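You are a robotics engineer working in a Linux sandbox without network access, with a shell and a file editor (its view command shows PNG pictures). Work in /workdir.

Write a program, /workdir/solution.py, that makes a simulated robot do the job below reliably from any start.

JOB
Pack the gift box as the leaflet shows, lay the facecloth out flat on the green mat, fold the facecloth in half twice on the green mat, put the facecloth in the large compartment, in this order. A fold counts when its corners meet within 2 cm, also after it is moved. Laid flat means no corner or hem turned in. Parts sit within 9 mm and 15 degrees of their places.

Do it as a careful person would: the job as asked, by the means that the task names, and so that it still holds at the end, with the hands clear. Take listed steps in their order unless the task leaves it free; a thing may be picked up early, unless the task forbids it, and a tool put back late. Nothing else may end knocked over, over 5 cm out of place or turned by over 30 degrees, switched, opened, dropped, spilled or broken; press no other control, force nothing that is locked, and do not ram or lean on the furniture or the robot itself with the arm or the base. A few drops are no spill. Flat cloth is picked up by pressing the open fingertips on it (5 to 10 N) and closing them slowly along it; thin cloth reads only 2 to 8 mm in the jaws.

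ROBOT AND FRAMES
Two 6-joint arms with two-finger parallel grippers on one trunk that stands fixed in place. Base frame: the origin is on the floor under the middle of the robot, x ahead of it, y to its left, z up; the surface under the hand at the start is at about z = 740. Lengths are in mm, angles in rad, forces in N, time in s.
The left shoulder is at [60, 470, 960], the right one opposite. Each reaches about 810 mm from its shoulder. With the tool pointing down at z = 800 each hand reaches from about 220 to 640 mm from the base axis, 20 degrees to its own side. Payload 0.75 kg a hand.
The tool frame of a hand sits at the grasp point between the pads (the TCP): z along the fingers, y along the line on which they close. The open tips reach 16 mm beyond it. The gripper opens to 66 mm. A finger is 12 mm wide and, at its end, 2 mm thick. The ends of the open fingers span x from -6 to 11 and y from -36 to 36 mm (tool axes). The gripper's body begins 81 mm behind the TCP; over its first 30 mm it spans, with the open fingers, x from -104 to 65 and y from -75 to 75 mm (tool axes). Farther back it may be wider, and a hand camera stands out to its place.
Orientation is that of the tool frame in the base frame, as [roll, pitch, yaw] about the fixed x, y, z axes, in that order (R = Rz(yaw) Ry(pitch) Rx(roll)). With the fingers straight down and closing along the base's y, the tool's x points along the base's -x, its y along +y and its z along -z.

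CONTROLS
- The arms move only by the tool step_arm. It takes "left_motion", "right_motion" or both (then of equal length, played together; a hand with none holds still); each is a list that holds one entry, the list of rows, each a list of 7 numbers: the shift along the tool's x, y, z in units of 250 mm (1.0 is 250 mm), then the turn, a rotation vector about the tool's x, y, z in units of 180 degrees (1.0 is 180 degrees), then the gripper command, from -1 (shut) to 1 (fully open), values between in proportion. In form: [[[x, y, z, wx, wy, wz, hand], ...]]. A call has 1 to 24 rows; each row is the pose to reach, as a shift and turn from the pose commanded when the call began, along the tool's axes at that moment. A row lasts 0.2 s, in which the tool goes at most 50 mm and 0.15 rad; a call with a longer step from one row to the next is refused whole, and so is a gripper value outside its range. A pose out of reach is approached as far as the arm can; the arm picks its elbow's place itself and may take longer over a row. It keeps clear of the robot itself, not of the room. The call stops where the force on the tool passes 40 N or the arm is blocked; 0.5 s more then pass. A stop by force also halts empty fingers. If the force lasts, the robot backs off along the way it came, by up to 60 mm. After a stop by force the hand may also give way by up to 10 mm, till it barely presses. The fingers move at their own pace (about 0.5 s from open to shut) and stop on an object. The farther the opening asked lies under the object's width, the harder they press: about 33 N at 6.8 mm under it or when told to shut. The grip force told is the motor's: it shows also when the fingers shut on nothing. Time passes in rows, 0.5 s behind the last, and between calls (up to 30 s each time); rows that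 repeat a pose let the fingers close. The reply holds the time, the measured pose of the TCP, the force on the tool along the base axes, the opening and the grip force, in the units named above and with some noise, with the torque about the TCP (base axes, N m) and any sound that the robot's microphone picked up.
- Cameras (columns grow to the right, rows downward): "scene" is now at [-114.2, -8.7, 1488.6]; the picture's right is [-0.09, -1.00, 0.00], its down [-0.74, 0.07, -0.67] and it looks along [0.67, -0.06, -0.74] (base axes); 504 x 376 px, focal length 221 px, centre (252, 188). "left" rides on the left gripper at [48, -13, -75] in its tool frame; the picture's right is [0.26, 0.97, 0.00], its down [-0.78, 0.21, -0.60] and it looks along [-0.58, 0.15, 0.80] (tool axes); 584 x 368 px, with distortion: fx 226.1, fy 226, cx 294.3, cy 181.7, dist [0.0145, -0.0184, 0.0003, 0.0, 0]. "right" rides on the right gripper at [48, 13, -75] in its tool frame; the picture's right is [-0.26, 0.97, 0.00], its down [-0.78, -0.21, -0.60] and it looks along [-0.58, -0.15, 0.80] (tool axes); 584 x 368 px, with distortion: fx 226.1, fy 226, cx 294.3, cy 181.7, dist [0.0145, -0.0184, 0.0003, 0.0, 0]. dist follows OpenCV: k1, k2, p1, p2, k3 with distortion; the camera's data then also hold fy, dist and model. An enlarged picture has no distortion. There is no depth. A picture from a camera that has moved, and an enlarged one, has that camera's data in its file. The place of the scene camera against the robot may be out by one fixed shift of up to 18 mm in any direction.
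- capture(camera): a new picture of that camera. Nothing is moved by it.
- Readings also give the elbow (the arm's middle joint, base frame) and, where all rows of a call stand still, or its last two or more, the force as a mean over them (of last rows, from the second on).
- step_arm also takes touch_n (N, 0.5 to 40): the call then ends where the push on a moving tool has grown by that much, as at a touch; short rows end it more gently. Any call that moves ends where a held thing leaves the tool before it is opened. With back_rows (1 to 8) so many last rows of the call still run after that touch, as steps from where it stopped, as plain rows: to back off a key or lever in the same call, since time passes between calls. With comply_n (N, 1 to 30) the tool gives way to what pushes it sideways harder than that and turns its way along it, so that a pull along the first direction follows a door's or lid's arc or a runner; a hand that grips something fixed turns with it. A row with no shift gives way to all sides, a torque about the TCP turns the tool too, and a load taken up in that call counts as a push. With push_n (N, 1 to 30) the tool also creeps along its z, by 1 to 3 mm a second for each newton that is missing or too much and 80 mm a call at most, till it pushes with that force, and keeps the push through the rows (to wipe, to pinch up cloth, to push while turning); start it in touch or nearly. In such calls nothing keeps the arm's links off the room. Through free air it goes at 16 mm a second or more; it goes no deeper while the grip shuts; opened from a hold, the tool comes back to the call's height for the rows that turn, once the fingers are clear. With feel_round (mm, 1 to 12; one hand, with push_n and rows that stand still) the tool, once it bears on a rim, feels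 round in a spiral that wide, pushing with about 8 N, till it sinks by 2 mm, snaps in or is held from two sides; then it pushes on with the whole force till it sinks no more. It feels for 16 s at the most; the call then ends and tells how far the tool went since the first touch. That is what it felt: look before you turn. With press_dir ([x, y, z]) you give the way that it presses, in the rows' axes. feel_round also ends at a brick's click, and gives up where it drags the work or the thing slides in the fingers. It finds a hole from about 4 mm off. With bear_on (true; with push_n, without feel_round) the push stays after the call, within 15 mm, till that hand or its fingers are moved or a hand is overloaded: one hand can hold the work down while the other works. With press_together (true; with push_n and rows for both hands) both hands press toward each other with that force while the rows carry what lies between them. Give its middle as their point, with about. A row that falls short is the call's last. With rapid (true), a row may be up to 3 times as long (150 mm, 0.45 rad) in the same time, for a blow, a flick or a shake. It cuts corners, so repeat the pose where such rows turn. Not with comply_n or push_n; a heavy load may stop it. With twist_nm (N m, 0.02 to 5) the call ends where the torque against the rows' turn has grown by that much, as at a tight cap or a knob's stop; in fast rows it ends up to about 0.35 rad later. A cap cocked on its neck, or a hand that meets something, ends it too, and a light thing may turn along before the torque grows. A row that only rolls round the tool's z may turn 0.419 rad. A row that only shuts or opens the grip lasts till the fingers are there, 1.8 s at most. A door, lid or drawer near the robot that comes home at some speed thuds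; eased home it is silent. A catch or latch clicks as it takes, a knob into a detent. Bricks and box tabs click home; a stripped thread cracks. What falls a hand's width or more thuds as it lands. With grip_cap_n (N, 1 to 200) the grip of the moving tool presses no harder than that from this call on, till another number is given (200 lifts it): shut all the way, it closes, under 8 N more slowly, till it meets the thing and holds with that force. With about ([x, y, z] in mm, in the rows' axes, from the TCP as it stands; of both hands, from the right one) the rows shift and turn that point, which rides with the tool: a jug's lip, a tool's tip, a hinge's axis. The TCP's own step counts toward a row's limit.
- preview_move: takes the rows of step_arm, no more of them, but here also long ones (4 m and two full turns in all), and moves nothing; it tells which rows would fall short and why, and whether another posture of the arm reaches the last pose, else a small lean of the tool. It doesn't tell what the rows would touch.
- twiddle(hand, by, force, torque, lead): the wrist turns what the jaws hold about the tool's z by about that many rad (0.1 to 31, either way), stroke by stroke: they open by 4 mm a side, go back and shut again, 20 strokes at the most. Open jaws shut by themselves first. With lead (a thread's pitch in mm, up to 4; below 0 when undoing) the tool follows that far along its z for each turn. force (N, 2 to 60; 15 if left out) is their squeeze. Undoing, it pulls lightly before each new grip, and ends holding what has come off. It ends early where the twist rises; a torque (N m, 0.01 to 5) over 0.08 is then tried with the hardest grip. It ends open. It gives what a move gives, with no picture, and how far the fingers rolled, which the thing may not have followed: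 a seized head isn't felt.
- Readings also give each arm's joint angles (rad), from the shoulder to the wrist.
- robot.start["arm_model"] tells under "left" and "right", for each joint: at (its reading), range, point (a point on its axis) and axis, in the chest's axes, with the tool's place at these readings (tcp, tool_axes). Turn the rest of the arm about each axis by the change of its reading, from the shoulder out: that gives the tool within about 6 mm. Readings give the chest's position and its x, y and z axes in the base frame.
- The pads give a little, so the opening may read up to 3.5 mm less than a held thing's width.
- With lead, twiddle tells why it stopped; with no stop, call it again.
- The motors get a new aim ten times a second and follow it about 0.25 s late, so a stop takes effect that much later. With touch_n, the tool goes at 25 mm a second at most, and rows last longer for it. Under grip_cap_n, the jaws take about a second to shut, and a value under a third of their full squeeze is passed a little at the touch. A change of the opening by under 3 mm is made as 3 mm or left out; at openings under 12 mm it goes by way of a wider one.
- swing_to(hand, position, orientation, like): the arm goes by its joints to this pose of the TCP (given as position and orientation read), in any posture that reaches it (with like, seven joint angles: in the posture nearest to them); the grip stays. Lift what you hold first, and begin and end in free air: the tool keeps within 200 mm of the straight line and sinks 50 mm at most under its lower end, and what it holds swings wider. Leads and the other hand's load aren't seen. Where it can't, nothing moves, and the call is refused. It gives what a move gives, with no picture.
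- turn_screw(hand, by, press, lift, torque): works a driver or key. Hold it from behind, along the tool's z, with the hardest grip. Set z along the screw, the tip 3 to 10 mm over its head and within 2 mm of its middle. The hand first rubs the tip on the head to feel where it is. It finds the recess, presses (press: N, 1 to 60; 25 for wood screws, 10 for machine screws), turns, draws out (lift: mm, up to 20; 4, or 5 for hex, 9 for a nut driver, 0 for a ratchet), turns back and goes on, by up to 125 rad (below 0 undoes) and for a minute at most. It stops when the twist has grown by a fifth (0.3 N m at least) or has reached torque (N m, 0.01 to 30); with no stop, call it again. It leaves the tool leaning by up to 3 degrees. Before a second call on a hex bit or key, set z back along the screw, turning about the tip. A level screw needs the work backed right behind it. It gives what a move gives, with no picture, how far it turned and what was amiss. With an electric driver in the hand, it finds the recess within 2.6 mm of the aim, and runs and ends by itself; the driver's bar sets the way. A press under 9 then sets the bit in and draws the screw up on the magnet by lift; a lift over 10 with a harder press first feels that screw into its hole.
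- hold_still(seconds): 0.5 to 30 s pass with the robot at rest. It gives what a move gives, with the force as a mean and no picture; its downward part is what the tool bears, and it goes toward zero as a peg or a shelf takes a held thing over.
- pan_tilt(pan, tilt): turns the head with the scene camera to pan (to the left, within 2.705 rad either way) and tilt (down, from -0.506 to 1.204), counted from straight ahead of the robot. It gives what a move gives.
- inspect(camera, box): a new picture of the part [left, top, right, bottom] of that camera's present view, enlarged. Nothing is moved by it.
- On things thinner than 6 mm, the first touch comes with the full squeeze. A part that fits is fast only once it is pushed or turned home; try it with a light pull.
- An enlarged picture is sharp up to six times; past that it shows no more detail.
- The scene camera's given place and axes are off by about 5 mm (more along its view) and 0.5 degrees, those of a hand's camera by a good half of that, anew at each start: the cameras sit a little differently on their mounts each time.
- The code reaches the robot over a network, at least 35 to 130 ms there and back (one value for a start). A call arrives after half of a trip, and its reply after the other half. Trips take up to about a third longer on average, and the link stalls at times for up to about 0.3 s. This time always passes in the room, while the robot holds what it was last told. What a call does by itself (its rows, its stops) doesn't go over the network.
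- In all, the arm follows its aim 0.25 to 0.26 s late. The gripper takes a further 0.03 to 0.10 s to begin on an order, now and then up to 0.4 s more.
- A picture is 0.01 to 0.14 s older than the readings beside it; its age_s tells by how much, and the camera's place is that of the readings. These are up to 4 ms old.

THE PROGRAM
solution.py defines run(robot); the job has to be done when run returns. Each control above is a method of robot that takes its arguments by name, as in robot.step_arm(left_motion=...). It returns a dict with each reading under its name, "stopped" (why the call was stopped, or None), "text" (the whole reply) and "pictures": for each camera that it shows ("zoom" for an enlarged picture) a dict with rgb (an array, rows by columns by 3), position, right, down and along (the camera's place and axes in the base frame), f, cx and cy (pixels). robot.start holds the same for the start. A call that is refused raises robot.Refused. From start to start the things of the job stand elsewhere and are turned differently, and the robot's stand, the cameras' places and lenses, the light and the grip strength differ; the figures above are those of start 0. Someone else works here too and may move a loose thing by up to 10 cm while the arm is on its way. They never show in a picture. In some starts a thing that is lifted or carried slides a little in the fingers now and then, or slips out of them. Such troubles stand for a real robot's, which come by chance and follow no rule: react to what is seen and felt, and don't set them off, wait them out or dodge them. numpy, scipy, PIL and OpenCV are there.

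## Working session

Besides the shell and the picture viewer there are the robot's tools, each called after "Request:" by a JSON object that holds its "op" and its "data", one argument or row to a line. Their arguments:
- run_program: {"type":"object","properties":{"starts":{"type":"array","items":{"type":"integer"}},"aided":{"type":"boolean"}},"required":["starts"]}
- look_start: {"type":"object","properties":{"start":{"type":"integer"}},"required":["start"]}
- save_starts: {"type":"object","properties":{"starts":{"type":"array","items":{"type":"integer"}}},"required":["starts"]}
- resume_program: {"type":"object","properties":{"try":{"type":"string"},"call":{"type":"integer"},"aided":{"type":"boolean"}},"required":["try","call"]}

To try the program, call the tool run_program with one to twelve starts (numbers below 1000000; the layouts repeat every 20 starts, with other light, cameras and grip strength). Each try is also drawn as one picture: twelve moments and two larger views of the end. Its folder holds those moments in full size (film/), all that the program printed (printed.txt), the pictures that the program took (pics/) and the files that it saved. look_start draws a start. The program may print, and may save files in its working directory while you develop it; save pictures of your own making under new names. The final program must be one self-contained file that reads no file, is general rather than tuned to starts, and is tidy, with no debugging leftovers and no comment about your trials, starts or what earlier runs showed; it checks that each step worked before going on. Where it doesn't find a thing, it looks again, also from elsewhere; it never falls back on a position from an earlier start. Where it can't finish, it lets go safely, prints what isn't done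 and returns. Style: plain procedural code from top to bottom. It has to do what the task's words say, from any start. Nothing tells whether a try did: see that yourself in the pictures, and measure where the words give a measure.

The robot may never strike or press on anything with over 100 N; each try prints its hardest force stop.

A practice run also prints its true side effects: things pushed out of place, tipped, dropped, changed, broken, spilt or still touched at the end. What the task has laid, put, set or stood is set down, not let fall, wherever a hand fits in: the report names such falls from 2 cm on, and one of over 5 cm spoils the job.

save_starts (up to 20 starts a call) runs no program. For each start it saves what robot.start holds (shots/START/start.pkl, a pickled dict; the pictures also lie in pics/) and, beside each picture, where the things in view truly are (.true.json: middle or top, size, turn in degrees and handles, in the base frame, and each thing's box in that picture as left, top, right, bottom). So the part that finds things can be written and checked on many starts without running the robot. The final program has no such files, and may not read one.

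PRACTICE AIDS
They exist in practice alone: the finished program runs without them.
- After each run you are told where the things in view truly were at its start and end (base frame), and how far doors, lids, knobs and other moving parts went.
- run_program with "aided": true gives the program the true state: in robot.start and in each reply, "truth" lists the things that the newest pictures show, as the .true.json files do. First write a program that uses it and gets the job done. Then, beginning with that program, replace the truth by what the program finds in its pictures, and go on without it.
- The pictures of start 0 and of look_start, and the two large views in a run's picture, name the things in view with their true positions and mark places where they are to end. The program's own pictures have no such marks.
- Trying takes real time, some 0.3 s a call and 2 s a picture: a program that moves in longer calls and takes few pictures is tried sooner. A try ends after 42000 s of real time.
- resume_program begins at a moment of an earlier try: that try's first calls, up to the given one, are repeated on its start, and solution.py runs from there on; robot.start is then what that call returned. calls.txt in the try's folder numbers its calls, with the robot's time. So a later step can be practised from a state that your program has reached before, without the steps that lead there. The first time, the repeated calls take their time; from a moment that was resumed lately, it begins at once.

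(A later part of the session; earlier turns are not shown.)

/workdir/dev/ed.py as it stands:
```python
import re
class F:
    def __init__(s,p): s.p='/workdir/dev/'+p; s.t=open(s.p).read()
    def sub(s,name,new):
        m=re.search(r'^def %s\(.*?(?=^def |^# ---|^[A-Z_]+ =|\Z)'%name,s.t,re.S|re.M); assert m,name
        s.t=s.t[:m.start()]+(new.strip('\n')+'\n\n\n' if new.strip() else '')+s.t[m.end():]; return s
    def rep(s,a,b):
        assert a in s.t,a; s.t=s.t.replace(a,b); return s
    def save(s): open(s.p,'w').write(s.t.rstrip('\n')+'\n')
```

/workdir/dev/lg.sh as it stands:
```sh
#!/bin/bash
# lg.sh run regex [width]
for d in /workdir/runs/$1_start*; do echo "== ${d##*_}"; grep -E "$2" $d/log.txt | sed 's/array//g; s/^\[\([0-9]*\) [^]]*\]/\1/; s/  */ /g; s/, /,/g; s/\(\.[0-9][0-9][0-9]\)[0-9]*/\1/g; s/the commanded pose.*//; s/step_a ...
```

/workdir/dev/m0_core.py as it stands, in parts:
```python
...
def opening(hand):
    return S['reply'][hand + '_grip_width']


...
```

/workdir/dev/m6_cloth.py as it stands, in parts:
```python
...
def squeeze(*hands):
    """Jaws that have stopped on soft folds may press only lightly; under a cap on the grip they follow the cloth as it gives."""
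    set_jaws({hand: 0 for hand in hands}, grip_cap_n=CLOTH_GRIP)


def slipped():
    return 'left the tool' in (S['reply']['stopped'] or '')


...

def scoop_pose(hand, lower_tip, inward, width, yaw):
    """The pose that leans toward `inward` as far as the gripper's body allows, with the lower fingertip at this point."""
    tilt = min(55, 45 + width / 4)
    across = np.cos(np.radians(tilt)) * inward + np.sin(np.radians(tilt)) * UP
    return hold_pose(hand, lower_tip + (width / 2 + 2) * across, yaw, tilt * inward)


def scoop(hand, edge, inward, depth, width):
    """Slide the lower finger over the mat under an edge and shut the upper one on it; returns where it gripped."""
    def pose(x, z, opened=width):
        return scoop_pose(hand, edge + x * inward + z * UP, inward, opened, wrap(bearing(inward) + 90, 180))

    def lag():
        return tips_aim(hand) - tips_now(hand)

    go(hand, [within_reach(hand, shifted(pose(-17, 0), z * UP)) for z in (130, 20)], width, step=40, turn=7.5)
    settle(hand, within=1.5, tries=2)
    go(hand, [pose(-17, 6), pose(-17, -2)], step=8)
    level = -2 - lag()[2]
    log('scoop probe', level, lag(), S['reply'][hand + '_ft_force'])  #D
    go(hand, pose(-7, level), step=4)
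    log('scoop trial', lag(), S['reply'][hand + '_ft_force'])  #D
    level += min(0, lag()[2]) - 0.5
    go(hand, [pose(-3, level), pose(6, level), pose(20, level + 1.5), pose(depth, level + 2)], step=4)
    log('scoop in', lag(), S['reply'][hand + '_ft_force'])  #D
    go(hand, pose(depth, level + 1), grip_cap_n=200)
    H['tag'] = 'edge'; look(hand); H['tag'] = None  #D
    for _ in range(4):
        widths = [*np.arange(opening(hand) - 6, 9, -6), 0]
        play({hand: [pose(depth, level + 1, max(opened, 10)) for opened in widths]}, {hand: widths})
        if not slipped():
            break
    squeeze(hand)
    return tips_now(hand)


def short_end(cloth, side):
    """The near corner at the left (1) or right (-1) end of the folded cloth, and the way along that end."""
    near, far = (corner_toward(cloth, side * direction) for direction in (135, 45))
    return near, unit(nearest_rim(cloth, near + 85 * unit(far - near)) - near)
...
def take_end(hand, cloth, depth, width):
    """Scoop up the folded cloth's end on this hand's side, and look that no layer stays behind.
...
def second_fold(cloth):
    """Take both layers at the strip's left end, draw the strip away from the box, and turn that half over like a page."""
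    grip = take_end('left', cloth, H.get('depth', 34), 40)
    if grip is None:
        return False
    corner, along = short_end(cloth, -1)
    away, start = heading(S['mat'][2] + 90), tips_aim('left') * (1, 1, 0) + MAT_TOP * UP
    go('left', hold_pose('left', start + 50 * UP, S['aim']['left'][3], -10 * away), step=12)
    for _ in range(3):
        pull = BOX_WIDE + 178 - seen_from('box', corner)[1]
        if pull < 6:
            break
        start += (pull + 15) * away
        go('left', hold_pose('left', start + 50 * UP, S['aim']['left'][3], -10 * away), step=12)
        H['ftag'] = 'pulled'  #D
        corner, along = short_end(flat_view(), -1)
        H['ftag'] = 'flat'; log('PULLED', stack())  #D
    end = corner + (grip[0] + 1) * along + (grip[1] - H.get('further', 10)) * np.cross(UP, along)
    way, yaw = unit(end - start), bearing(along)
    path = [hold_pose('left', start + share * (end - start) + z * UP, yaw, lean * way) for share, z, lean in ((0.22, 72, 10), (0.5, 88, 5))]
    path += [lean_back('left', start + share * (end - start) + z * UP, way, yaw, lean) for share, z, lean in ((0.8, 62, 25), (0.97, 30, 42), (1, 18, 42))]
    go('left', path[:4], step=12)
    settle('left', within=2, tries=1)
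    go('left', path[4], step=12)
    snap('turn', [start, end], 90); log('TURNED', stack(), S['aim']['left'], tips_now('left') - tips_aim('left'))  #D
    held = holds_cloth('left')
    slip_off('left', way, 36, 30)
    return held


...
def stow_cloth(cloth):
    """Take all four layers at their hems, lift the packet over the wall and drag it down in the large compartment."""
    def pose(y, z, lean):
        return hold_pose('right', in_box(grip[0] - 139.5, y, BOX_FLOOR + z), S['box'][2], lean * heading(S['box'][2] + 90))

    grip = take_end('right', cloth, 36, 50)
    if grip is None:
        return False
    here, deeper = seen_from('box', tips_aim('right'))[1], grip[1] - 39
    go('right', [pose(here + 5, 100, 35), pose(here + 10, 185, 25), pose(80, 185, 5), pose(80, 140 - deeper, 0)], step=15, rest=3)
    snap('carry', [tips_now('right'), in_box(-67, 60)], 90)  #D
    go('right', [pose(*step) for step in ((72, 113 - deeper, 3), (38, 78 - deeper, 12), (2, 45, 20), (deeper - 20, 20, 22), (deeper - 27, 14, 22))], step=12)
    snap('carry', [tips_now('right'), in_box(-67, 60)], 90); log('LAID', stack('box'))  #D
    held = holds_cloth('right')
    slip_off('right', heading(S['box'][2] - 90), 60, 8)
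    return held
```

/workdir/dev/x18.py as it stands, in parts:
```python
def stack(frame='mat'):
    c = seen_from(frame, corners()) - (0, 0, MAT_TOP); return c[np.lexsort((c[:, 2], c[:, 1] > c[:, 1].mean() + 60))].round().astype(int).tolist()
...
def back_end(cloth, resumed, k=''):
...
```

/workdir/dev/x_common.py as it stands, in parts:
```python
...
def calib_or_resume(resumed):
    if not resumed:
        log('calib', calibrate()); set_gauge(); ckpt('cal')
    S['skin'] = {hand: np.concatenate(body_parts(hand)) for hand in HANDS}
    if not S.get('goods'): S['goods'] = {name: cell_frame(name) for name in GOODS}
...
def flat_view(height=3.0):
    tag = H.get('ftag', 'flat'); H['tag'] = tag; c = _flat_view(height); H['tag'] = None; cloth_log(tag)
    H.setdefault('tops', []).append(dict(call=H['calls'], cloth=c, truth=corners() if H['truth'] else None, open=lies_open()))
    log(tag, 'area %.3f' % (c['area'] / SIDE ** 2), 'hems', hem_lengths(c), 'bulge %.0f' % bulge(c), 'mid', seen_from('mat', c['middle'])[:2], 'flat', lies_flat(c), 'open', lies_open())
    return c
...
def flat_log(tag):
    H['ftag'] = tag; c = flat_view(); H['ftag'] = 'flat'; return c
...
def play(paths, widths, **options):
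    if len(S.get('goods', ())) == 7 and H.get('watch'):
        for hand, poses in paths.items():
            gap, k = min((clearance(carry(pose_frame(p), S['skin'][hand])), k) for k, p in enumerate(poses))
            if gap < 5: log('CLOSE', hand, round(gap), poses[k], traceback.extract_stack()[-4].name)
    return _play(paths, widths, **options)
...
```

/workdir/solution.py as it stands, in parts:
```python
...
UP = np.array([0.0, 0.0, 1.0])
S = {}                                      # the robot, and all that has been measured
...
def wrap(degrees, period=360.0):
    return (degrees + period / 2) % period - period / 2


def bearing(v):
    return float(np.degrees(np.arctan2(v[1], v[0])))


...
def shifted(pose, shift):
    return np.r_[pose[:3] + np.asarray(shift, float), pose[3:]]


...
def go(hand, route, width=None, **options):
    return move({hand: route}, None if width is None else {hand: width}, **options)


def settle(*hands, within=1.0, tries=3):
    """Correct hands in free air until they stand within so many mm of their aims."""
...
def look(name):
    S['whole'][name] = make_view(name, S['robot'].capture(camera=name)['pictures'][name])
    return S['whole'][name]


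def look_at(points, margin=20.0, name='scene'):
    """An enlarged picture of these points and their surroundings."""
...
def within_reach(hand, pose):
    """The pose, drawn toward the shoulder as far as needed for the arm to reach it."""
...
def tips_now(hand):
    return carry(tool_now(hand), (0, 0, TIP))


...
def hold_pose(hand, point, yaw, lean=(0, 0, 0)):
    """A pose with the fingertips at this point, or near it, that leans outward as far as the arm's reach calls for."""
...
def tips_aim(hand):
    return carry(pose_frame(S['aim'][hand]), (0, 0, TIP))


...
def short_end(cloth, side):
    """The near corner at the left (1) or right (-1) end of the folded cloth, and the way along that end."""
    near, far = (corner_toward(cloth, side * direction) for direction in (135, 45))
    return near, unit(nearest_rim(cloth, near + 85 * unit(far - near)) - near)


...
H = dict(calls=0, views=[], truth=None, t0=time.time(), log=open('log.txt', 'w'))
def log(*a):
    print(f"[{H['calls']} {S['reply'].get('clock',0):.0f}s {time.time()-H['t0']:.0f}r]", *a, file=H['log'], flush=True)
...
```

```bash
cd /workdir/dev; cat m1_vision.py
```

```text
# ---------------------------------------------------------------- pictures

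def told_camera(picture):
    u, _, vt = np.linalg.svd(np.stack([picture['right'], picture['down'], picture['along']], axis=1))
    return frame(u @ vt, picture['position'])


def camera_frame(view, errors=None):
    """Where the camera of a view truly was, given the calibrated errors of the head or of its arm."""
    name = view['name']
    if name == 'scene':
        errors = S['scene_error'] if errors is None else errors
        return frame(rot(errors[3:]) @ view['told'][:3, :3], view['told'][:3, 3] + errors[:3])
    errors = S['errors'][name] if errors is None else errors
    return true_tool(name, view['joints'], errors) @ frame(rot(errors[14:]), errors[11:14]) @ S['camera'][name]


def make_view(name, picture):
    view = dict(name=name, rgb=picture['rgb'], told=told_camera(picture), dist=picture.get('dist'),
                focal=vec(picture['f'], picture.get('fy', picture['f'])), centre=vec(picture['cx'], picture['cy']) - 0.5)
    if name != 'scene':
        view['joints'] = model_joints(name, view['told'] @ np.linalg.inv(S['camera'][name]))
        view['width'] = opening(name)
    view['frame'] = camera_frame(view)
    return view


def look(name):
    S['whole'][name] = make_view(name, S['robot'].capture(camera=name)['pictures'][name])
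    return S['whole'][name]


def look_at(points, margin=20.0, name='scene'):
    """An enlarged picture of these points and their surroundings."""
    whole = dict(S['whole'][name])
    if name != 'scene':
        whole['joints'] = read_joints(name)
    whole['frame'] = camera_frame(whole)
    points = np.atleast_2d(points)
    pixels = project(whole, points)
    pad = margin * whole['focal'][0] / norm(points.mean(0) - whole['frame'][:3, 3])
    size = vec(*whole['rgb'].shape[1::-1])
    box = [*np.clip(pixels.min(0) - pad, 0, size - 30), *np.clip(pixels.max(0) + pad, 30, size)]
    return make_view(name, S['robot'].inspect(camera=name, box=[int(round(edge)) for edge in box])['pictures']['zoom'])


def project(view, points, camera=None):
    """Pixel coordinates of points; those behind the camera land far outside the picture."""
    camera = view['frame'] if camera is None else camera
    local = (np.asarray(points, float) - camera[:3, 3]) @ camera[:3, :3]
    flat = local[..., :2] / np.maximum(local[..., 2:], 1e-3)
    if view['dist'] is not None:
        k1, k2, p1, p2, k3 = view['dist']
        x, y = np.clip(flat[..., 0], -3, 3), np.clip(flat[..., 1], -3, 3)
        r2 = np.minimum(x * x + y * y, 2.8)
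        gain = 1 + r2 * (k1 + r2 * (k2 + r2 * k3))
        flat = np.stack([x * gain + 2 * p1 * x * y + p2 * (r2 + 2 * x * x), y * gain + 2 * p2 * x * y + p1 * (r2 + 2 * y * y)], -1)
    return np.clip(flat * view['focal'] + view['centre'], -5000, 5000)


def sight_lines(view, pixels):
    """Unit directions from the camera through these pixels."""
    flat = (np.asarray(pixels, float) - view['centre']) / view['focal']
    if view['dist'] is not None:
        flat = cv2.undistortPoints(flat.reshape(-1, 1, 2), np.eye(3), np.array(view['dist'], float)).reshape(flat.shape)
    return unit(np.concatenate([flat, np.ones_like(flat[..., :1])], -1) @ view['frame'][:3, :3].T)


def on_level(view, pixels, z):
    """Where the sight lines through these pixels meet the level z."""
    eye, lines = view['frame'][:3, 3], sight_lines(view, pixels)
    return eye + lines * (z - eye[2]) / lines[..., 2:]


def sample(image, pixels):
    """The image at fractional pixels of any array shape; zero outside it."""
    flat = np.asarray(pixels, np.float32).reshape(-1, 2)
    padded = np.zeros((-(-len(flat) // 1024) * 1024, 2), np.float32)
    padded[:len(flat)] = flat
    values = cv2.remap(np.asarray(image, np.float32), padded.reshape(-1, 1024, 2), None, cv2.INTER_LINEAR)
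    return values.reshape(len(padded), -1)[:len(flat)].reshape(np.shape(pixels)[:-1] + image.shape[2:])


def in_picture(view, pixels, border=2):
    return np.all((pixels > border) & (pixels < vec(*view['rgb'].shape[1::-1]) - 1 - border), axis=-1)


def level_grid(x_range, y_range, z, pitch):
    """Points of a level grid, indexed [x, y]."""
    x, y = np.meshgrid(np.arange(*x_range, pitch), np.arange(*y_range, pitch), indexing='ij')
    return np.stack([x, y, np.full_like(x, z, dtype=float)], -1)


def blur(image, sigma):
    return cv2.GaussianBlur(np.asarray(image, np.float32), (0, 0), sigma)


def along_segments(segments, pitch):
    """Points along the segments, short of their ends, with the direction at each."""
    points, directions = [], []
    for a, b in np.array(segments, float):
        count = max(2, int(norm(b - a) / pitch))
        points += [a + (b - a) * (k + 0.5) / count for k in range(count)]
        directions += [unit(b - a)] * count
    return np.array(points), np.array(directions)


def cross_sections(view, image, points, directions, offsets):
    """The image across the model's edges: pixels, normals and one profile per point."""
    pixels = project(view, points)
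    along = unit(project(view, points + directions) - pixels)
    normals = along[:, ::-1] * (-1, 1)
    across = pixels[:, None] + normals[:, None] * offsets[:, None]
    return pixels, normals, sum(sample(image, across + k * along[:, None]) for k in (-1.5, 0, 1.5)) / 3


def peaks(response, offsets, weights=1.0):
    """Offset and height of the best inner maximum in each row of the response."""
    inner = (response[:, 1:-1] >= response[:, :-2]) & (response[:, 1:-1] > response[:, 2:])
    best = ((response * weights)[:, 1:-1] * inner).argmax(1) + 1
    rows = np.arange(len(best))
    before, top, after = (response[rows, best + k] for k in (-1, 0, 1))
    fraction = np.clip(0.5 * (before - after) / np.minimum(before - 2 * top + after, -1e-9), -1, 1)
    return offsets[best] + fraction * (offsets[1] - offsets[0]), top * inner[rows, best - 1]


def finger_points(width):
    """Corner points of the two fingers in the tool frame, at this opening."""
    shape = vec(*[(x, y + width / 2, z) for z, xs, thick in FINGER for x in xs for y in (0, thick)])
    return shape, shape * (1, -1, 1)


def body_parts(hand='right'):
    """Points on a gripper's camera, wrist and body, in the tool frame."""
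    camera = carry(S['camera'][hand], np.concatenate([level_grid((-21, 22), (-21, 22), z, 14).reshape(-1, 3) for z in (0, -25)]))
    wrist = np.array([45 * heading(angle) - z * UP for angle in range(0, 360, 30) for z in (130, 160, 190, 220)])
    return camera, wrist, np.concatenate([level_grid((-104, 66), (-75, 76), z, 18.75).reshape(-1, 3) for z in (-81, -111)])


def hull_mask(view, points, grow=0, camera=None):
    mask = np.zeros(view['rgb'].shape[:2], np.uint8)
    outline = cv2.convexHull(np.round(project(view, points, camera) * 8).astype(np.int32))
    cv2.fillConvexPoly(mask, outline, 1, shift=3)
    if grow:
        cv2.polylines(mask, [outline], True, 1, 2 * grow, shift=3)
    return mask > 0


def clear_of_fingers(view, margin=10):
    """The pixels that a hand camera's own fingers leave free."""
    clear = np.ones(view['rgb'].shape[:2], bool)
    if view['name'] != 'scene':
        for finger in finger_points(view['width']):
            clear &= ~hull_mask(view, finger, margin, camera_mount(view['name']))
    return clear


def log_colour(view, sigma=0.7):
    return np.log(blur(view['rgb'], sigma) + 8)


def greenness(view, sigma=0.7):
    """log(green / red): high on the mat, near zero on wood and cloth, low on the red box."""
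    colour = log_colour(view, sigma)
    return colour[..., 1] - colour[..., 0]


def search_places(scorings, centre, reach, yaws, pitch=4.0):
    """Try a model at every place around `centre`; returns scores [yaw, x, y] and the places.

    A scoring is (view, image, model points, weights): the image is summed over the points.
    """
    count = int(reach / pitch)
    scores = np.zeros((len(yaws), 2 * count + 1, 2 * count + 1), np.float32)
    for view, image, points, weights in scorings:
        pad = int(np.hypot(points[:, 0], points[:, 1]).max() / pitch) + 2
        half = (count + pad + 0.5) * pitch
        for z in np.unique(points[:, 2]):
            grid = level_grid(*[(c - half + pitch / 2, c + half) for c in centre[:2]], z, pitch)
            layer, chosen = sample(image, project(view, grid)), points[:, 2] == z
            for k, yaw in enumerate(yaws):
                cells = np.round(points[chosen] @ rot_z(np.radians(yaw)).T / pitch).astype(int) + pad
                for (i, j, _), weight in zip(cells, weights[chosen]):
                    scores[k] += weight * layer[i:i + 2 * count + 1, j:j + 2 * count + 1]
    offsets = np.arange(-count, count + 1) * pitch
    return scores, (np.asarray(yaws, float), centre[0] + offsets, centre[1] + offsets)


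def best_place(scores, axes):
    k, i, j = np.unravel_index(scores.argmax(), scores.shape)
    return vec(axes[1][i], axes[2][j], axes[0][k]), float(scores[k, i, j])


def camera_mount(hand):
    errors = S['errors'][hand]
    return frame(rot(errors[14:]), errors[11:14]) @ S['camera'][hand]


def camera_pose(hand, eye, target, yaw, dip=17.0):
    """The hand pose that puts its camera at `eye`, with the target `dip` degrees off the fingers' line toward their gap."""
    mount, turn = camera_mount(hand)[:3, 3], rot_z(np.radians(yaw)) @ DOWN
    gaze, wanted = turn @ unit(vec(-np.tan(np.radians(dip)), -mount[1] / 91, 1)), unit(target - eye)
    turn = rot(unit(np.cross(gaze, wanted)) * np.arccos(np.clip(gaze @ wanted, -1, 1))) @ turn
    return frame_pose(hand, frame(turn, eye - turn @ mount))


def free_margin(hand, pose, points):
    """By how many pixels the points would keep off the picture's edge and the open fingers."""
    view = dict(S['whole'][hand], width=66.0)
    if 'room' not in S['whole'][hand]:
        S['whole'][hand]['room'] = ndimage.distance_transform_edt(np.pad(clear_of_fingers(view, 4), 1))[1:-1, 1:-1]
    return float(sample(S['whole'][hand]['room'], project(view, points, pose_frame(pose) @ camera_mount(hand))).min())
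```

```bash
cd /workdir/dev; cat t35.py; cat sheet.py; cat harness.py; ./lg.sh 044 SLID 220
```

```text
import sys,glob,pickle,re,numpy as np
from PIL import Image, ImageDraw
ims=[]
for d in [d for r in sys.argv[1].split(',') for d in sorted(glob.glob(f'/workdir/runs/{r}_start*'))]:
    for v in pickle.load(open(d+'/data.pkl','rb'))['views']:
        if v['tag']=='edge' and v['view']['name']==sys.argv[2]:
            a=(v['view']['rgb']/255.)**0.55*255
            box=(230,60,430,270) if sys.argv[2]=='left' else (150,60,350,270)
            i=Image.fromarray(a.astype(np.uint8)).crop(box).resize((400,420),Image.BICUBIC); ImageDraw.Draw(i).text((3,3),f"{d.split('start')[1]} c{v['call']}",fill=(255,0,255)); ims.append(i)
c=min(len(ims),int(sys.argv[3]) if len(sys.argv)>3 else 3); W=Image.new('RGB',(400*c,420*-(-len(ims)//c)))
for k,i in enumerate(ims): W.paste(i,(k%c*400,k//c*420))
W.save('/workdir/v/a.png')
# usage: sheet.py runs(comma) tagregex width cols [starts]  -> v/a.png ; pictures from data.pkl
import sys,glob,pickle,re,numpy as np
from PIL import Image, ImageDraw
import os
if os.path.exists('/workdir/v/a.png'): os.remove('/workdir/v/a.png')
run,rx,w,cols=sys.argv[1],sys.argv[2],int(sys.argv[3]),int(sys.argv[4])
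dirs=[d for r in run.split(',') for d in sorted(glob.glob(f'/workdir/runs/{r}_start*'),key=lambda d:int(re.findall(r'start(\d+)',d)[0]))]
if len(sys.argv)>5: dirs=[d for d in dirs if re.findall(r'start(\d+)',d)[0] in sys.argv[5].split(',')]
rows=[]
for d in dirs:
    try: D=pickle.load(open(d+'/data.pkl','rb'))
    except Exception: continue
    ims=[]
    for v in D['views']:
        if v['tag'] and re.fullmatch(rx,v['tag']):
            i=Image.fromarray(v['view']['rgb']); s=min(w/i.width,w*0.8/i.height); i=i.resize((int(i.width*s),int(i.height*s)),Image.LANCZOS)
            ImageDraw.Draw(i).text((3,3),f"{d.split('start')[1]} {v['tag']} c{v['call']}",fill=(255,0,255)); ims.append(i)
    if ims: rows.append(ims)
if cols<0: flat=[i for r in rows for i in r]; cols=-cols; rows=[flat]
rows=[r[k:k+cols] for r in rows for k in range(0,len(r),cols)]
if not rows: rows=[[Image.new('RGB',(50,20))]]
hs=[max(i.height for i in r) for r in rows]
W=Image.new('RGB',(w*cols,sum(hs))); y=0
for r,h in zip(rows,hs):
    for k,i in enumerate(r): W.paste(i,(k*w,y))
    y+=h
W.save('/workdir/v/a.png'); print(W.size)


# ======== dev harness
import pickle, time, os, traceback
np.set_printoptions(precision=1, suppress=True, linewidth=220)
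H = dict(calls=0, views=[], truth=None, t0=time.time(), log=open('log.txt', 'w'))
def log(*a):
    print(f"[{H['calls']} {S['reply'].get('clock',0):.0f}s {time.time()-H['t0']:.0f}r]", *a, file=H['log'], flush=True)
class Rec:
    def __init__(s, r): s.r = r; s.start = r.start; s.Refused = r.Refused; s.see(r.start)
    def see(s, x):
        if x.get('truth'):
            H['truth'] = H['truth'] or {}
            for t in x['truth']: H['truth'][t['name'] + ('' if 'centre' in t else '_top')] = t
    def __getattr__(s, n):
        def f(**k):
            H['calls'] += 1
            x = getattr(s.r, n)(**k); s.see(x)
            if x.get('stopped'): log('STOP', n, x['stopped'])
            for line in x.get('text', '').split('\n'):
                if 'sound' in line or 'short' in line: log('TEXT', line[:200])
            return x
        return f
_make_view = make_view
def make_view(name, picture):
    v = _make_view(name, picture)
    H['views'].append(dict(call=H['calls'], view=dict(v), truth=truth_all(), tools={h: tool_now(h) for h in HANDS}, widths={h: opening(h) for h in HANDS}, tag=H.get('tag'),
                           mat=S.get('mat'), box=S.get('box')))
    return v
def gauge():
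    if 'gauge' in S: return S['gauge']
    return np.eye(4)
def set_gauge():
    T = H['truth']
    if not T: return
    a, b = np.array(T['green mat']['centre']), np.array(T['gift box']['centre'])
    R = rot_z(np.radians(bearing(S['mat'][:2] - S['box'][:2]) - bearing(a - b)))
    S['gauge'] = frame(R, np.r_[(S['mat'][:2] + S['box'][:2]) / 2 - (R @ (a + b) / 2)[:2], 0])
    log('gauge', S['gauge'][:3, 3], np.degrees(rotvec(R)), 'dist err', norm(S['mat'][:2] - S['box'][:2]) - norm((a - b)[:2]))
def truth_all():
    out = {}
    for n, t in (H['truth'] or {}).items():
        t = dict(t)
        for k in ('centre', 'own_corners', 'corners'):
            if k in t: t[k] = carry(gauge(), t[k])
        if 'yaw' in t: t['yaw'] += np.degrees(rotvec(gauge())[2])
        out[n] = t
    return out
def corners(): return truth_all()['facecloth']['own_corners']
def cloth_log(tag=''):
    if not H['truth']: return
    c = corners(); log('cloth', tag, np.round(c).astype(int).tolist(), 'sides', np.round([norm(c[i] - c[i - 1]) for i in (1, 2, 3, 0)]).astype(int).tolist(), H['truth']['facecloth']['lies_open'])
def show(tag, h):
    log(tag, h, 'aim', S['aim'][h], 'err', tool_now(h)[:3, 3] - S['aim'][h][:3], 'F', S['reply'][h + '_ft_force'], 'w', opening(h), S['reply'][h + '_finger_force'])
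def ckpt(name):
    S['reply'] = S['robot'].hold_still(seconds=0.5)
    pickle.dump(({k: v for k, v in S.items() if k not in ('robot', 'overview')}, H['calls'], H['truth']), open(f'ck_{name}.pkl', 'wb')); log('CKPT', name, H['calls'])
def begin(robot):
    """fresh start, or the checkpoint whose readings equal robot.start"""
    robot = Rec(robot)
    if robot.start.get('clock', 0) == 0:
        start_robot(robot); return None
    import glob
    for f in sorted(glob.glob('/workdir/runs/*/ck_*.pkl'), reverse=True):
        s, calls, truth = pickle.load(open(f, 'rb'))
        r = s['reply']
        if abs(r['clock'] - robot.start['clock']) < 0.3 and all(norm(np.subtract(r[h + '_position'], robot.start[h + '_position'])) < 0.5 for h in HANDS):
            S.update(s); S['robot'] = robot; S['reply'] = robot.start; H['calls'] = calls; H['truth'] = {**(truth or {}), **(H['truth'] or {})} or None; log('resumed', f); return f
    raise Exception('no checkpoint')
def run(robot):
    try:
        experiment(begin(robot))
    except Exception:
        log(traceback.format_exc()); print(traceback.format_exc().split('\n')[-2][:200])
    pickle.dump(dict(views=H['views'], tops=H.get('tops'), S={k: v for k, v in S.items() if k not in ('robot', 'overview')}), open('data.pkl', 'wb'))
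    log('end')
== start16
149 SLID a 3 b 2 sR -2 sL -3 [[-141,-147,9],[-144,-145,16],[-139,140,5],[-141,143,13]]
156 SLID right 1 [ 0. -12.] z 4.4 5.5 8.4 moved [-2.2 -6.7] | a 4 b 5 sR 0 sL 1 | a 5 b 5 sR 0 sL 0 [[-141,-148,9],[-146,-148,16],[-139,140,4],[-144,140,13]]
163 SLID right -2 [ 0. -12.] z 4.4 5.2 9.7 moved [-0.8 -5.8] | a 2 b 9 sR 3 sL 7 | a 4 b 9 sR 4 sL 7 [[-141,-149,6],[-145,-153,18],[-139,140,4],[-148,133,13]]
170 SLID right -1 [ 0. 14.] z 4.6 4.5 7.7 moved [ 4. 11.4] | a 3 b 9 sR 1 sL 7 | a 3 b 9 sR 3 sL 7 [[-141,-145,7],[-144,-148,15],[-139,140,4],[-148,133,13]]
177 SLID right -1 [ 10. -12.] z 4.5 5.1 10.4 moved [ 1.6 -2.2] | a 3 b 9 sR 2 sL 7 | a 2 b 9 sR 7 sL 7 [[-139,-147,7],[-141,-154,18],[-139,140,4],[-148,133,13]]
184 SLID right -1 [ 0. -14.] z 9.4 9.9 5.5 moved [ -2.1 -12.4] | a 2 b 18 sR 7 sL 21 | a 2 b 17 sR 7 sL 20 [[-139,-147,6],[-141,-154,17],[-141,137,5],[-158,117,12]]
193 SLID left -1 [ 0. 14.] z 7.0 8.1 20.8 moved [-0.8 1.8] | a 2 b 19 sR 7 sL 20 | a 1 b 20 sR 7 sL 17 [[-140,-147,6],[-141,-154,17],[-140,139,5],[-160,122,12]]
200 SLID left -1 [ 0. -14.] z 7.6 7.2 16.3 moved [ 3.4 -5.6] | a 1 b 20 sR 7 sL 18 | a 1 b 20 sR 7 sL 17 [[-140,-147,6],[-141,-154,17],[-140,139,5],[-160,122,11]]
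```

```bash
cd /workdir; rm -f v/a.png; cd dev; python3 t35.py 042 left 2>&1 | tail -3; ls -la ../v/a.png
```

```text
-rw-r--r-- 1 agent agent 1048653 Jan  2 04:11 ../v/a.png
```

View /workdir/v/a.png

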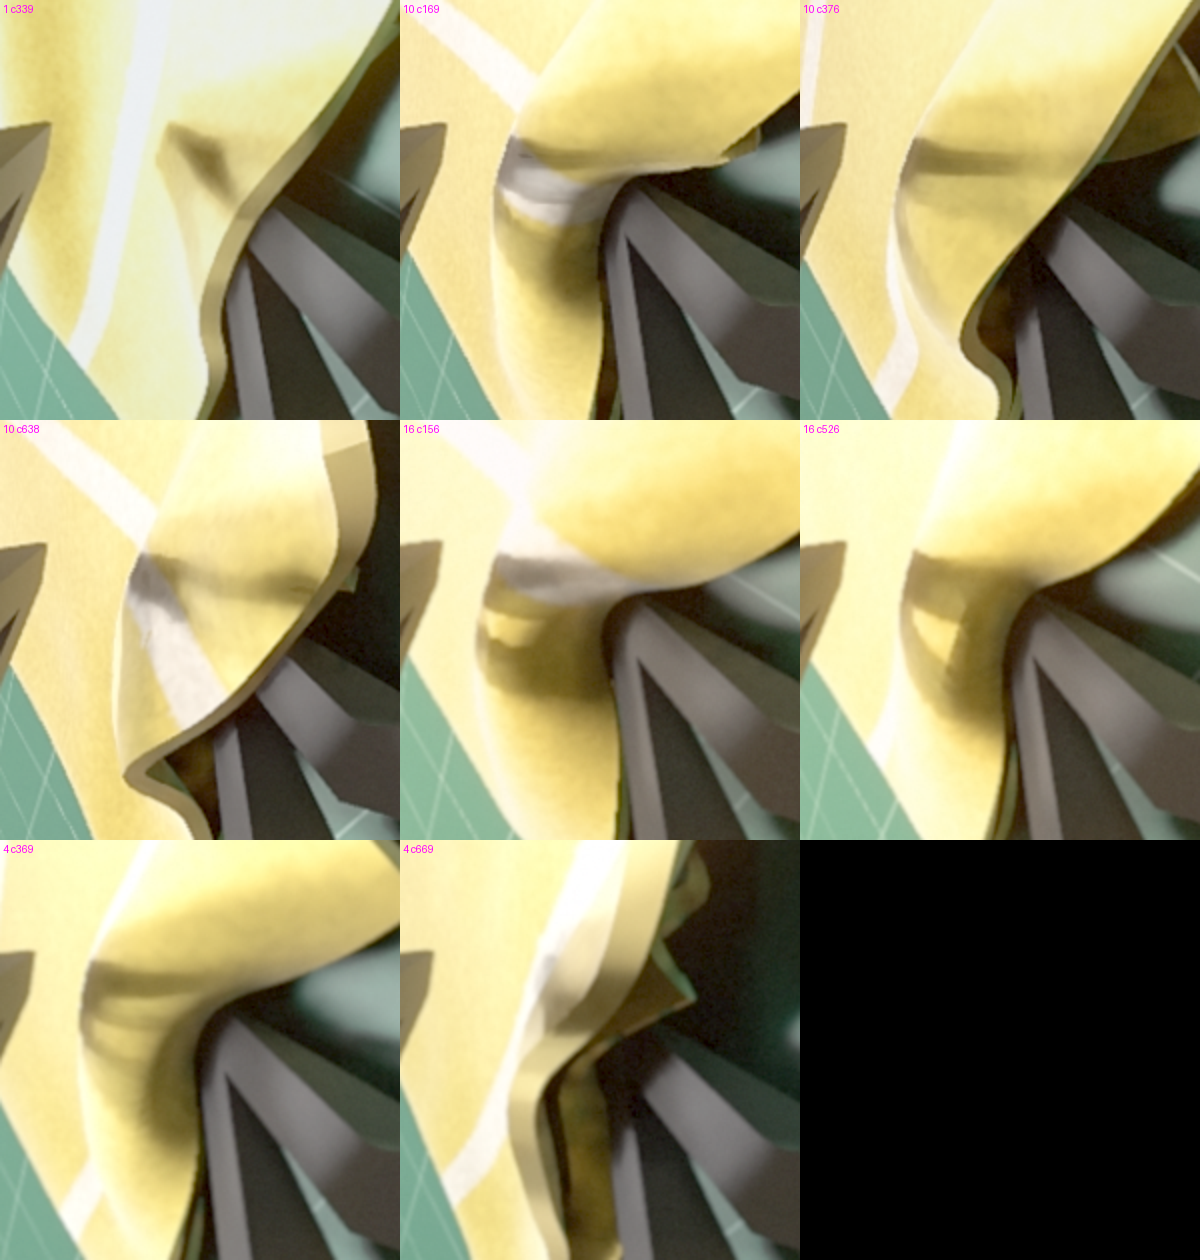

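```bash
cd /workdir/dev; cat > x23.py <<'EOF'
def spose(hand, lower_tip, inward, width, yaw, tilt):
    across = np.cos(np.radians(tilt)) * inward + np.sin(np.radians(tilt)) * UP
    return hold_pose(hand, lower_tip + (width / 2 + 2) * across, yaw, tilt * inward)
def scoop_test(name, hand, edge, inward, along, path, width=40, tilt=55, step=8):
    def pose(u, x, z): return spose(hand, edge + u * along + x * inward + z * UP, inward, width, wrap(bearing(inward) + 90, 180), tilt)
    def lag(): return tips_aim(hand) - tips_now(hand)
    u = path[0][0]
    go(hand, [within_reach(hand, shifted(pose(u, -17, 0), z * UP)) for z in (50, 20)], width, step=40, turn=7.5)
    settle(hand, within=1.5, tries=2)
    go(hand, [pose(u, -17, 6), pose(u, -17, -2)], step=8)
    level = -2 - lag()[2]
    go(hand, pose(u, -7, level), step=4)
    level += min(0, lag()[2]) - 0.5
    before = np.array(stack())
    go(hand, [pose(u, x, level + z) for u, x, z in path], step=step)
    H['tag'] = 'edge'; look(hand); H['tag'] = 'edgeH'; look_at([edge], 80); H['tag'] = None
    log('SCOOP', name, 'level %.1f' % level, 'lag', lag(), S['reply'][hand + '_ft_force'], 'moved', (np.array(stack()) - before).tolist())
    go(hand, [pose(path[-1][0], -17, level + 4), shifted(pose(0, -17, 0), 50 * UP)], step=10)
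def zigzag(amp, legs, depth, rise=1.0):
    xs = np.linspace(-4, depth, legs + 1)
    return [(amp * (-1) ** k * (k < legs), x, rise * max(0, x - 6) / 14) for k, x in enumerate(xs)]
def experiment(resumed):
    calib_or_resume(resumed); cloth = flat_log('before')
    go('left', hold_pose('left', short_end(cloth, 1)[0] + (52, 30, 150), 0, (0, -40, 0)), 40, step=40)
    for name, path, options in [('zig12', zigzag(12, 8, 22), {}), ('diag', [(50, -4, 0), (30, 5, 0), (0, 22, 1)], {}), ('zig62', zigzag(12, 8, 22), dict(width=66, tilt=62)),
                                ('zig8', zigzag(8, 14, 22), {}), ('str62', [(0, -3, 0), (0, 6, 0), (0, 22, 1)], dict(width=66, tilt=62, step=4)), ('str', [(0, -3, 0), (0, 6, 0), (0, 22, 1)], dict(step=4))]:
        cloth = flat_view(); corner, along = short_end(cloth, 1)
        scoop_test(name, 'left', corner + 52 * along, np.cross(along, UP), along, path, **options)
        go('left', within_reach('left', shifted(S['aim']['left'], (0, 60, 60))))
EOF
./b.sh x_common.py x18.py x23.py 2>&1 || (cd ..; dev/b.sh dev/x_common.py dev/x18.py dev/x23.py); cat b.sh; tail -3 ../solution.py | cut -c1-100
```

```text
cat: x_common.py: No such file or directory
cat: x18.py: No such file or directory
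cat: x23.py: No such file or directory
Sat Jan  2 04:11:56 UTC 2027
#!/bin/bash
# build dev solution: modules + harness + experiment file
cd /workdir; cat dev/m[0-9]_*.py dev/harness.py "$@" > solution.py; python3 -m py_compile solution.py && date
        log(traceback.format_exc()); print(traceback.format_exc().split('\n')[-2][:200])
    pickle.dump(dict(views=H['views'], tops=H.get('tops'), S={k: v for k, v in S.items() if k not in
    log('end')
```

```bash
cd /workdir; dev/b.sh dev/x_common.py dev/x18.py dev/x23.py
```

```text
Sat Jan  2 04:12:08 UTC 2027
```

Request:
{"op": "resume_program", "data": {
  "try": "042_start16",
  "call": 148,
  "aided": true
}}

```text
start 16: the program ran to its end; ended at 349 s after 62 calls; force stops 0; side effects: none; picture: runs/046_start16/film.png
truly, at the start (base frame, mm): gift box middle [451.0, -225.0, 760.0], turned -90.0 degrees; squid can middle [551.0, -403.0, 790.0], turned -120.0 degrees; meat loaf can middle [334.0, -422.0, 790.0], turned -95.0 degrees; bean can middle [464.0, -379.0, 790.0], turned 140.0 degrees; soap pack middle [429.0, -491.0, 790.0], turned -104.0 degrees; candle pack middle [332.0, -579.0, 795.0], turned 114.0 degrees; coffee pack middle [580.0, -493.0, 791.0], turned -88.0 degrees; biscuit pack middle [488.0, -570.0, 790.0], turned 167.0 degrees; facecloth middle [441.0, 70.0, 767.0], its own corners [[419.0, 136.0, 762.0], [474.0, 85.0, 746.0], [503.0, 119.0, 782.0], [326.0, 0.0, 748.0]], 23% lying open; green mat top [436.0, 120.0, 744.0], turned -92.0 degrees; large compartment top [384.0, -225.0, 743.0], turned -90.0 degrees; green mat middle [436.0, 120.0, 742.0], turned -92.0 degrees; gift goods board middle [451.0, -445.0, 743.0], turned -90.0 degrees
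truly, at the end (base frame, mm): gift box middle [451.0, -225.0, 760.0], turned -90.0 degrees; squid can middle [551.0, -403.0, 790.0], turned -120.0 degrees; meat loaf can middle [334.0, -422.0, 790.0], turned -95.0 degrees; bean can middle [464.0, -379.0, 790.0], turned 140.0 degrees; soap pack middle [429.0, -491.0, 790.0], turned -104.0 degrees; candle pack middle [332.0, -579.0, 795.0], turned 114.0 degrees; coffee pack middle [580.0, -493.0, 791.0], turned -88.0 degrees; biscuit pack middle [488.0, -570.0, 790.0], turned 167.0 degrees; facecloth middle [359.0, 118.0, 750.0], its own corners [[297.0, 264.0, 757.0], [288.0, -22.0, 760.0], [292.0, -24.0, 753.0], [302.0, 262.0, 749.0]], 52% lying open; green mat top [437.0, 118.0, 744.0], turned -91.0 degrees; large compartment top [384.0, -225.0, 743.0], turned -90.0 degrees; green mat middle [437.0, 118.0, 742.0], turned -91.0 degrees; gift goods board middle [451.0, -445.0, 743.0], turned -90.0 degrees
```

```bash
cd /workdir/dev; ./lg.sh 046 'SCOOP|STOP' 220; python3 t35.py 046 left
```

```text
== start16
158 SCOOP zig12 level 1.0 lag [ 0. -7. -0.2] [-8.7,8.7,11.9] moved [[0,0,0],[0,0,0],[1,0,0],[0,0,-1]]
167 SCOOP diag level 1.1 lag [-8. -7.7 -0.3] [5.0,3.2,0.1] moved [[1,1,0],[0,0,0],[0,0,0],[0,0,0]]
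179 SCOOP zig62 level 0.5 lag [-0.7 0.2 -0.7] [-3.5,0.2,2.8] moved [[0,0,0],[0,0,0],[2,1,0],[0,0,-1]]
190 SCOOP zig8 level 0.6 lag [-0.4 -4.8 -0.5] [-5.5,6.0,7.9] moved [[0,0,0],[0,0,0],[4,1,0],[1,0,-1]]
199 SCOOP str62 level 0.4 lag [-1.8 -0.1 -1.6] [-0.6,0.6,0.9] moved [[0,0,0],[0,0,0],[3,-1,-1],[2,-1,-2]]
208 SCOOP str level 0.6 lag [-1.1 0.1 -1.2] [-1.0,1.9,2.1] moved [[0,-1,0],[0,-1,0],[2,-2,0],[1,-2,-2]]
```

View /workdir/v/a.png

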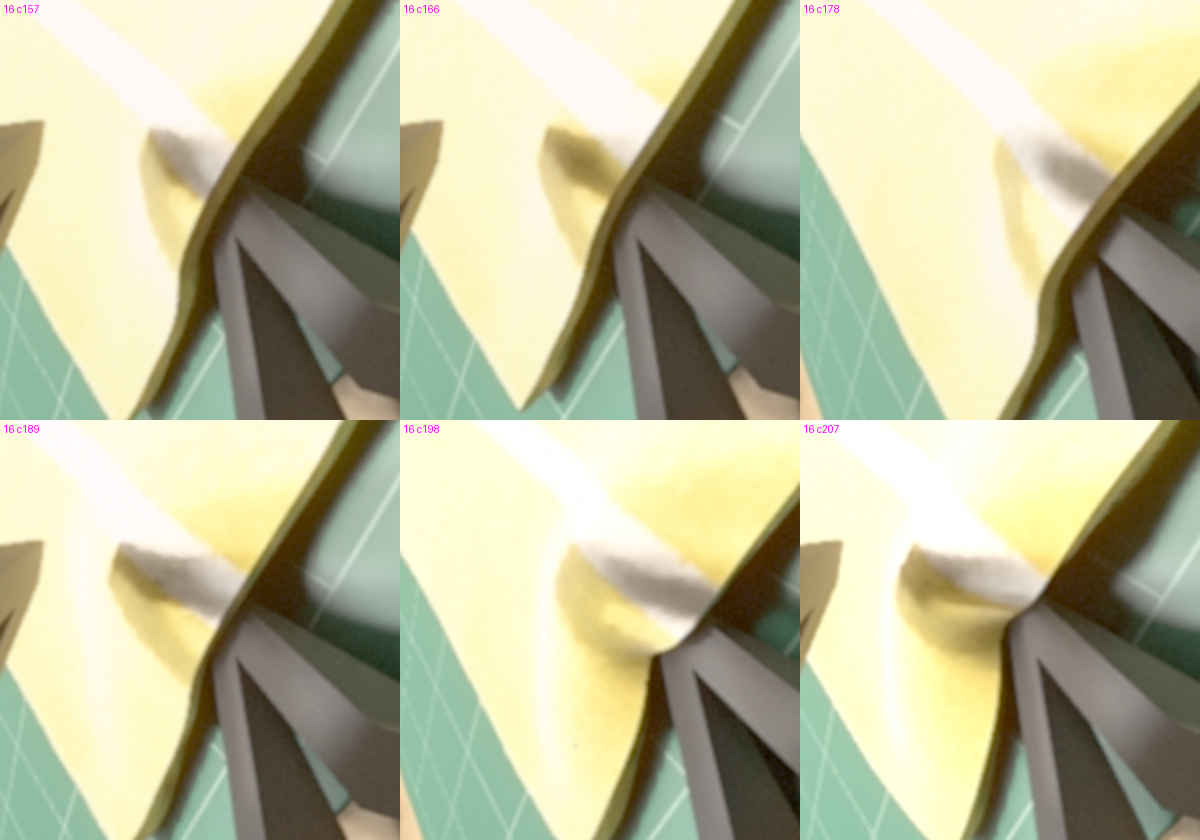

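```bash
cd /workdir/dev; python3 sheet.py 046 edgeH 420 3
```

```text
(1260, 626)
```

View /workdir/v/a.png

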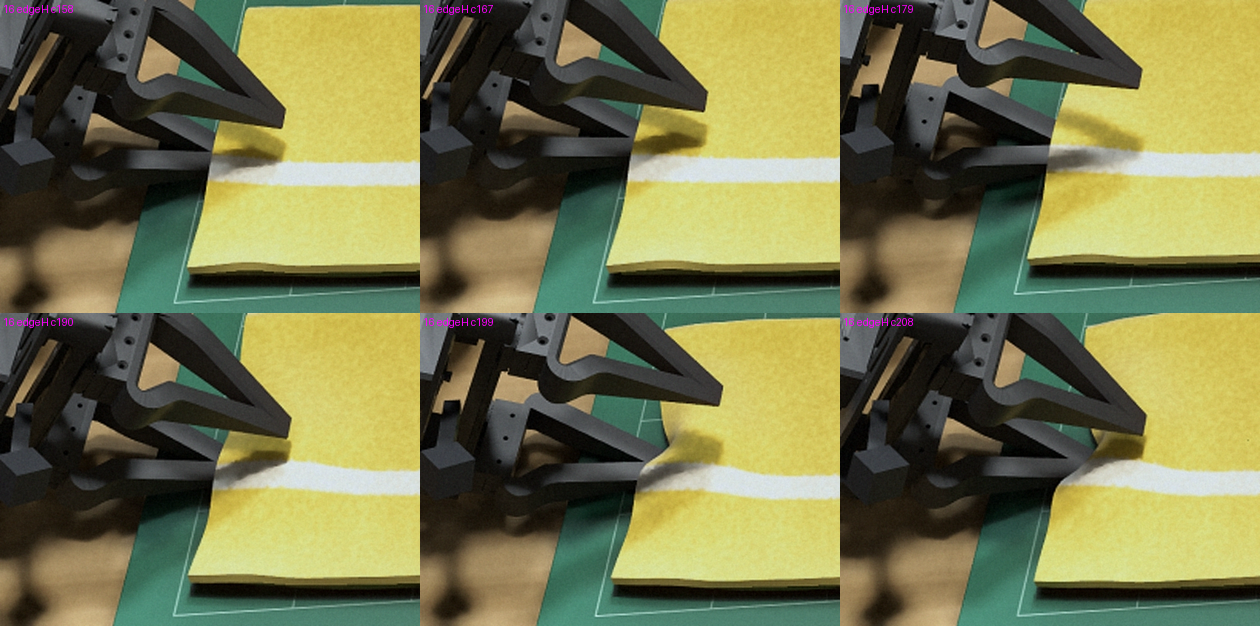

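```bash
cd /workdir/dev
cat > /tmp/e.py <<'EOF'
from ed import F
f = F('m6_cloth.py')
f.sub('scoop_pose', '''def scoop_pose(hand, lower_tip, inward, width):
    """The pose that leans toward `inward` as far as the gripper's body allows, with the lower fingertip at this point."""
    tilt = min(60 if hand == 'left' else 55, 45 + width / 4)
    across = np.cos(np.radians(tilt)) * inward + np.sin(np.radians(tilt)) * UP
    return hold_pose(hand, lower_tip + (width / 2 + 2) * across, wrap(bearing(inward) + 90, 180), tilt * inward)
''')
f.sub('scoop', '''def scoop(hand, edge, inward, depth, width):
    """Work the lower finger over the mat under an edge and shut the upper one on it; returns where it gripped.

    The finger saws along the edge as it goes in, so that the hems ride up on it and are not pushed ahead.
    """
    def pose(x, z, aside=0, opened=width):
        return scoop_pose(hand, edge + x * inward + z * UP + aside * np.cross(UP, inward), inward, opened)

    def lag():
        return tips_aim(hand) - tips_now(hand)

    go(hand, [within_reach(hand, shifted(pose(-17, 0), z * UP)) for z in (130, 20)], width, step=40, turn=7.5)
    settle(hand, within=1.5, tries=2)
    go(hand, [pose(-17, 6), pose(-17, -2)], step=8)
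    level = -2 - lag()[2]
    log('scoop probe', level, lag(), S['reply'][hand + '_ft_force'])  #D
    go(hand, pose(-7, level), step=4)
    log('scoop trial', lag(), S['reply'][hand + '_ft_force'])  #D
    level += min(0, lag()[2]) - 0.5
    strokes = [pose(x, level + np.clip(x - 7, 0, 14) / 7, 13 * (-1) ** k) for k, x in enumerate(np.linspace(-4, depth, 10))]
    go(hand, [*strokes, pose(depth, level + 2)], step=9)
    log('scoop in', lag(), S['reply'][hand + '_ft_force'])  #D
    go(hand, pose(depth, level + 1), grip_cap_n=200)
    H['tag'] = 'edge'; look(hand); H['tag'] = 'edgeH'; look_at([edge], 80); H['tag'] = None; log('IN', stack())  #D
    for _ in range(4):
        widths = [*np.arange(opening(hand) - 6, 9, -6), 0]
        play({hand: [pose(depth, level + 1, 0, max(opened, 10)) for opened in widths]}, {hand: widths})
        if not slipped():
            break
    squeeze(hand)
    return tips_now(hand)
''')
f.rep("take_end('left', cloth, H.get('depth', 34), 40)", "take_end('left', cloth, H.get('depth', 24), 60)")
f.rep("H.get('further', 10)", "H.get('further', 0)")
f.rep("take_end('right', cloth, 36, 50)", "take_end('right', cloth, H.get('depthR', 32), 50)")
f.save()
EOF
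PYTHONPATH=. python3 /tmp/e.py
cat > x19.py <<'EOF'
def experiment(resumed):
    calib_or_resume(resumed); H['watch'] = True; H['shifts'] = []
    back_end(flat_log('before'), resumed)
EOF
cd ..; dev/b.sh dev/x_common.py dev/x18.py dev/x19.py
```

```text
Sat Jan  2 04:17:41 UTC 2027
```

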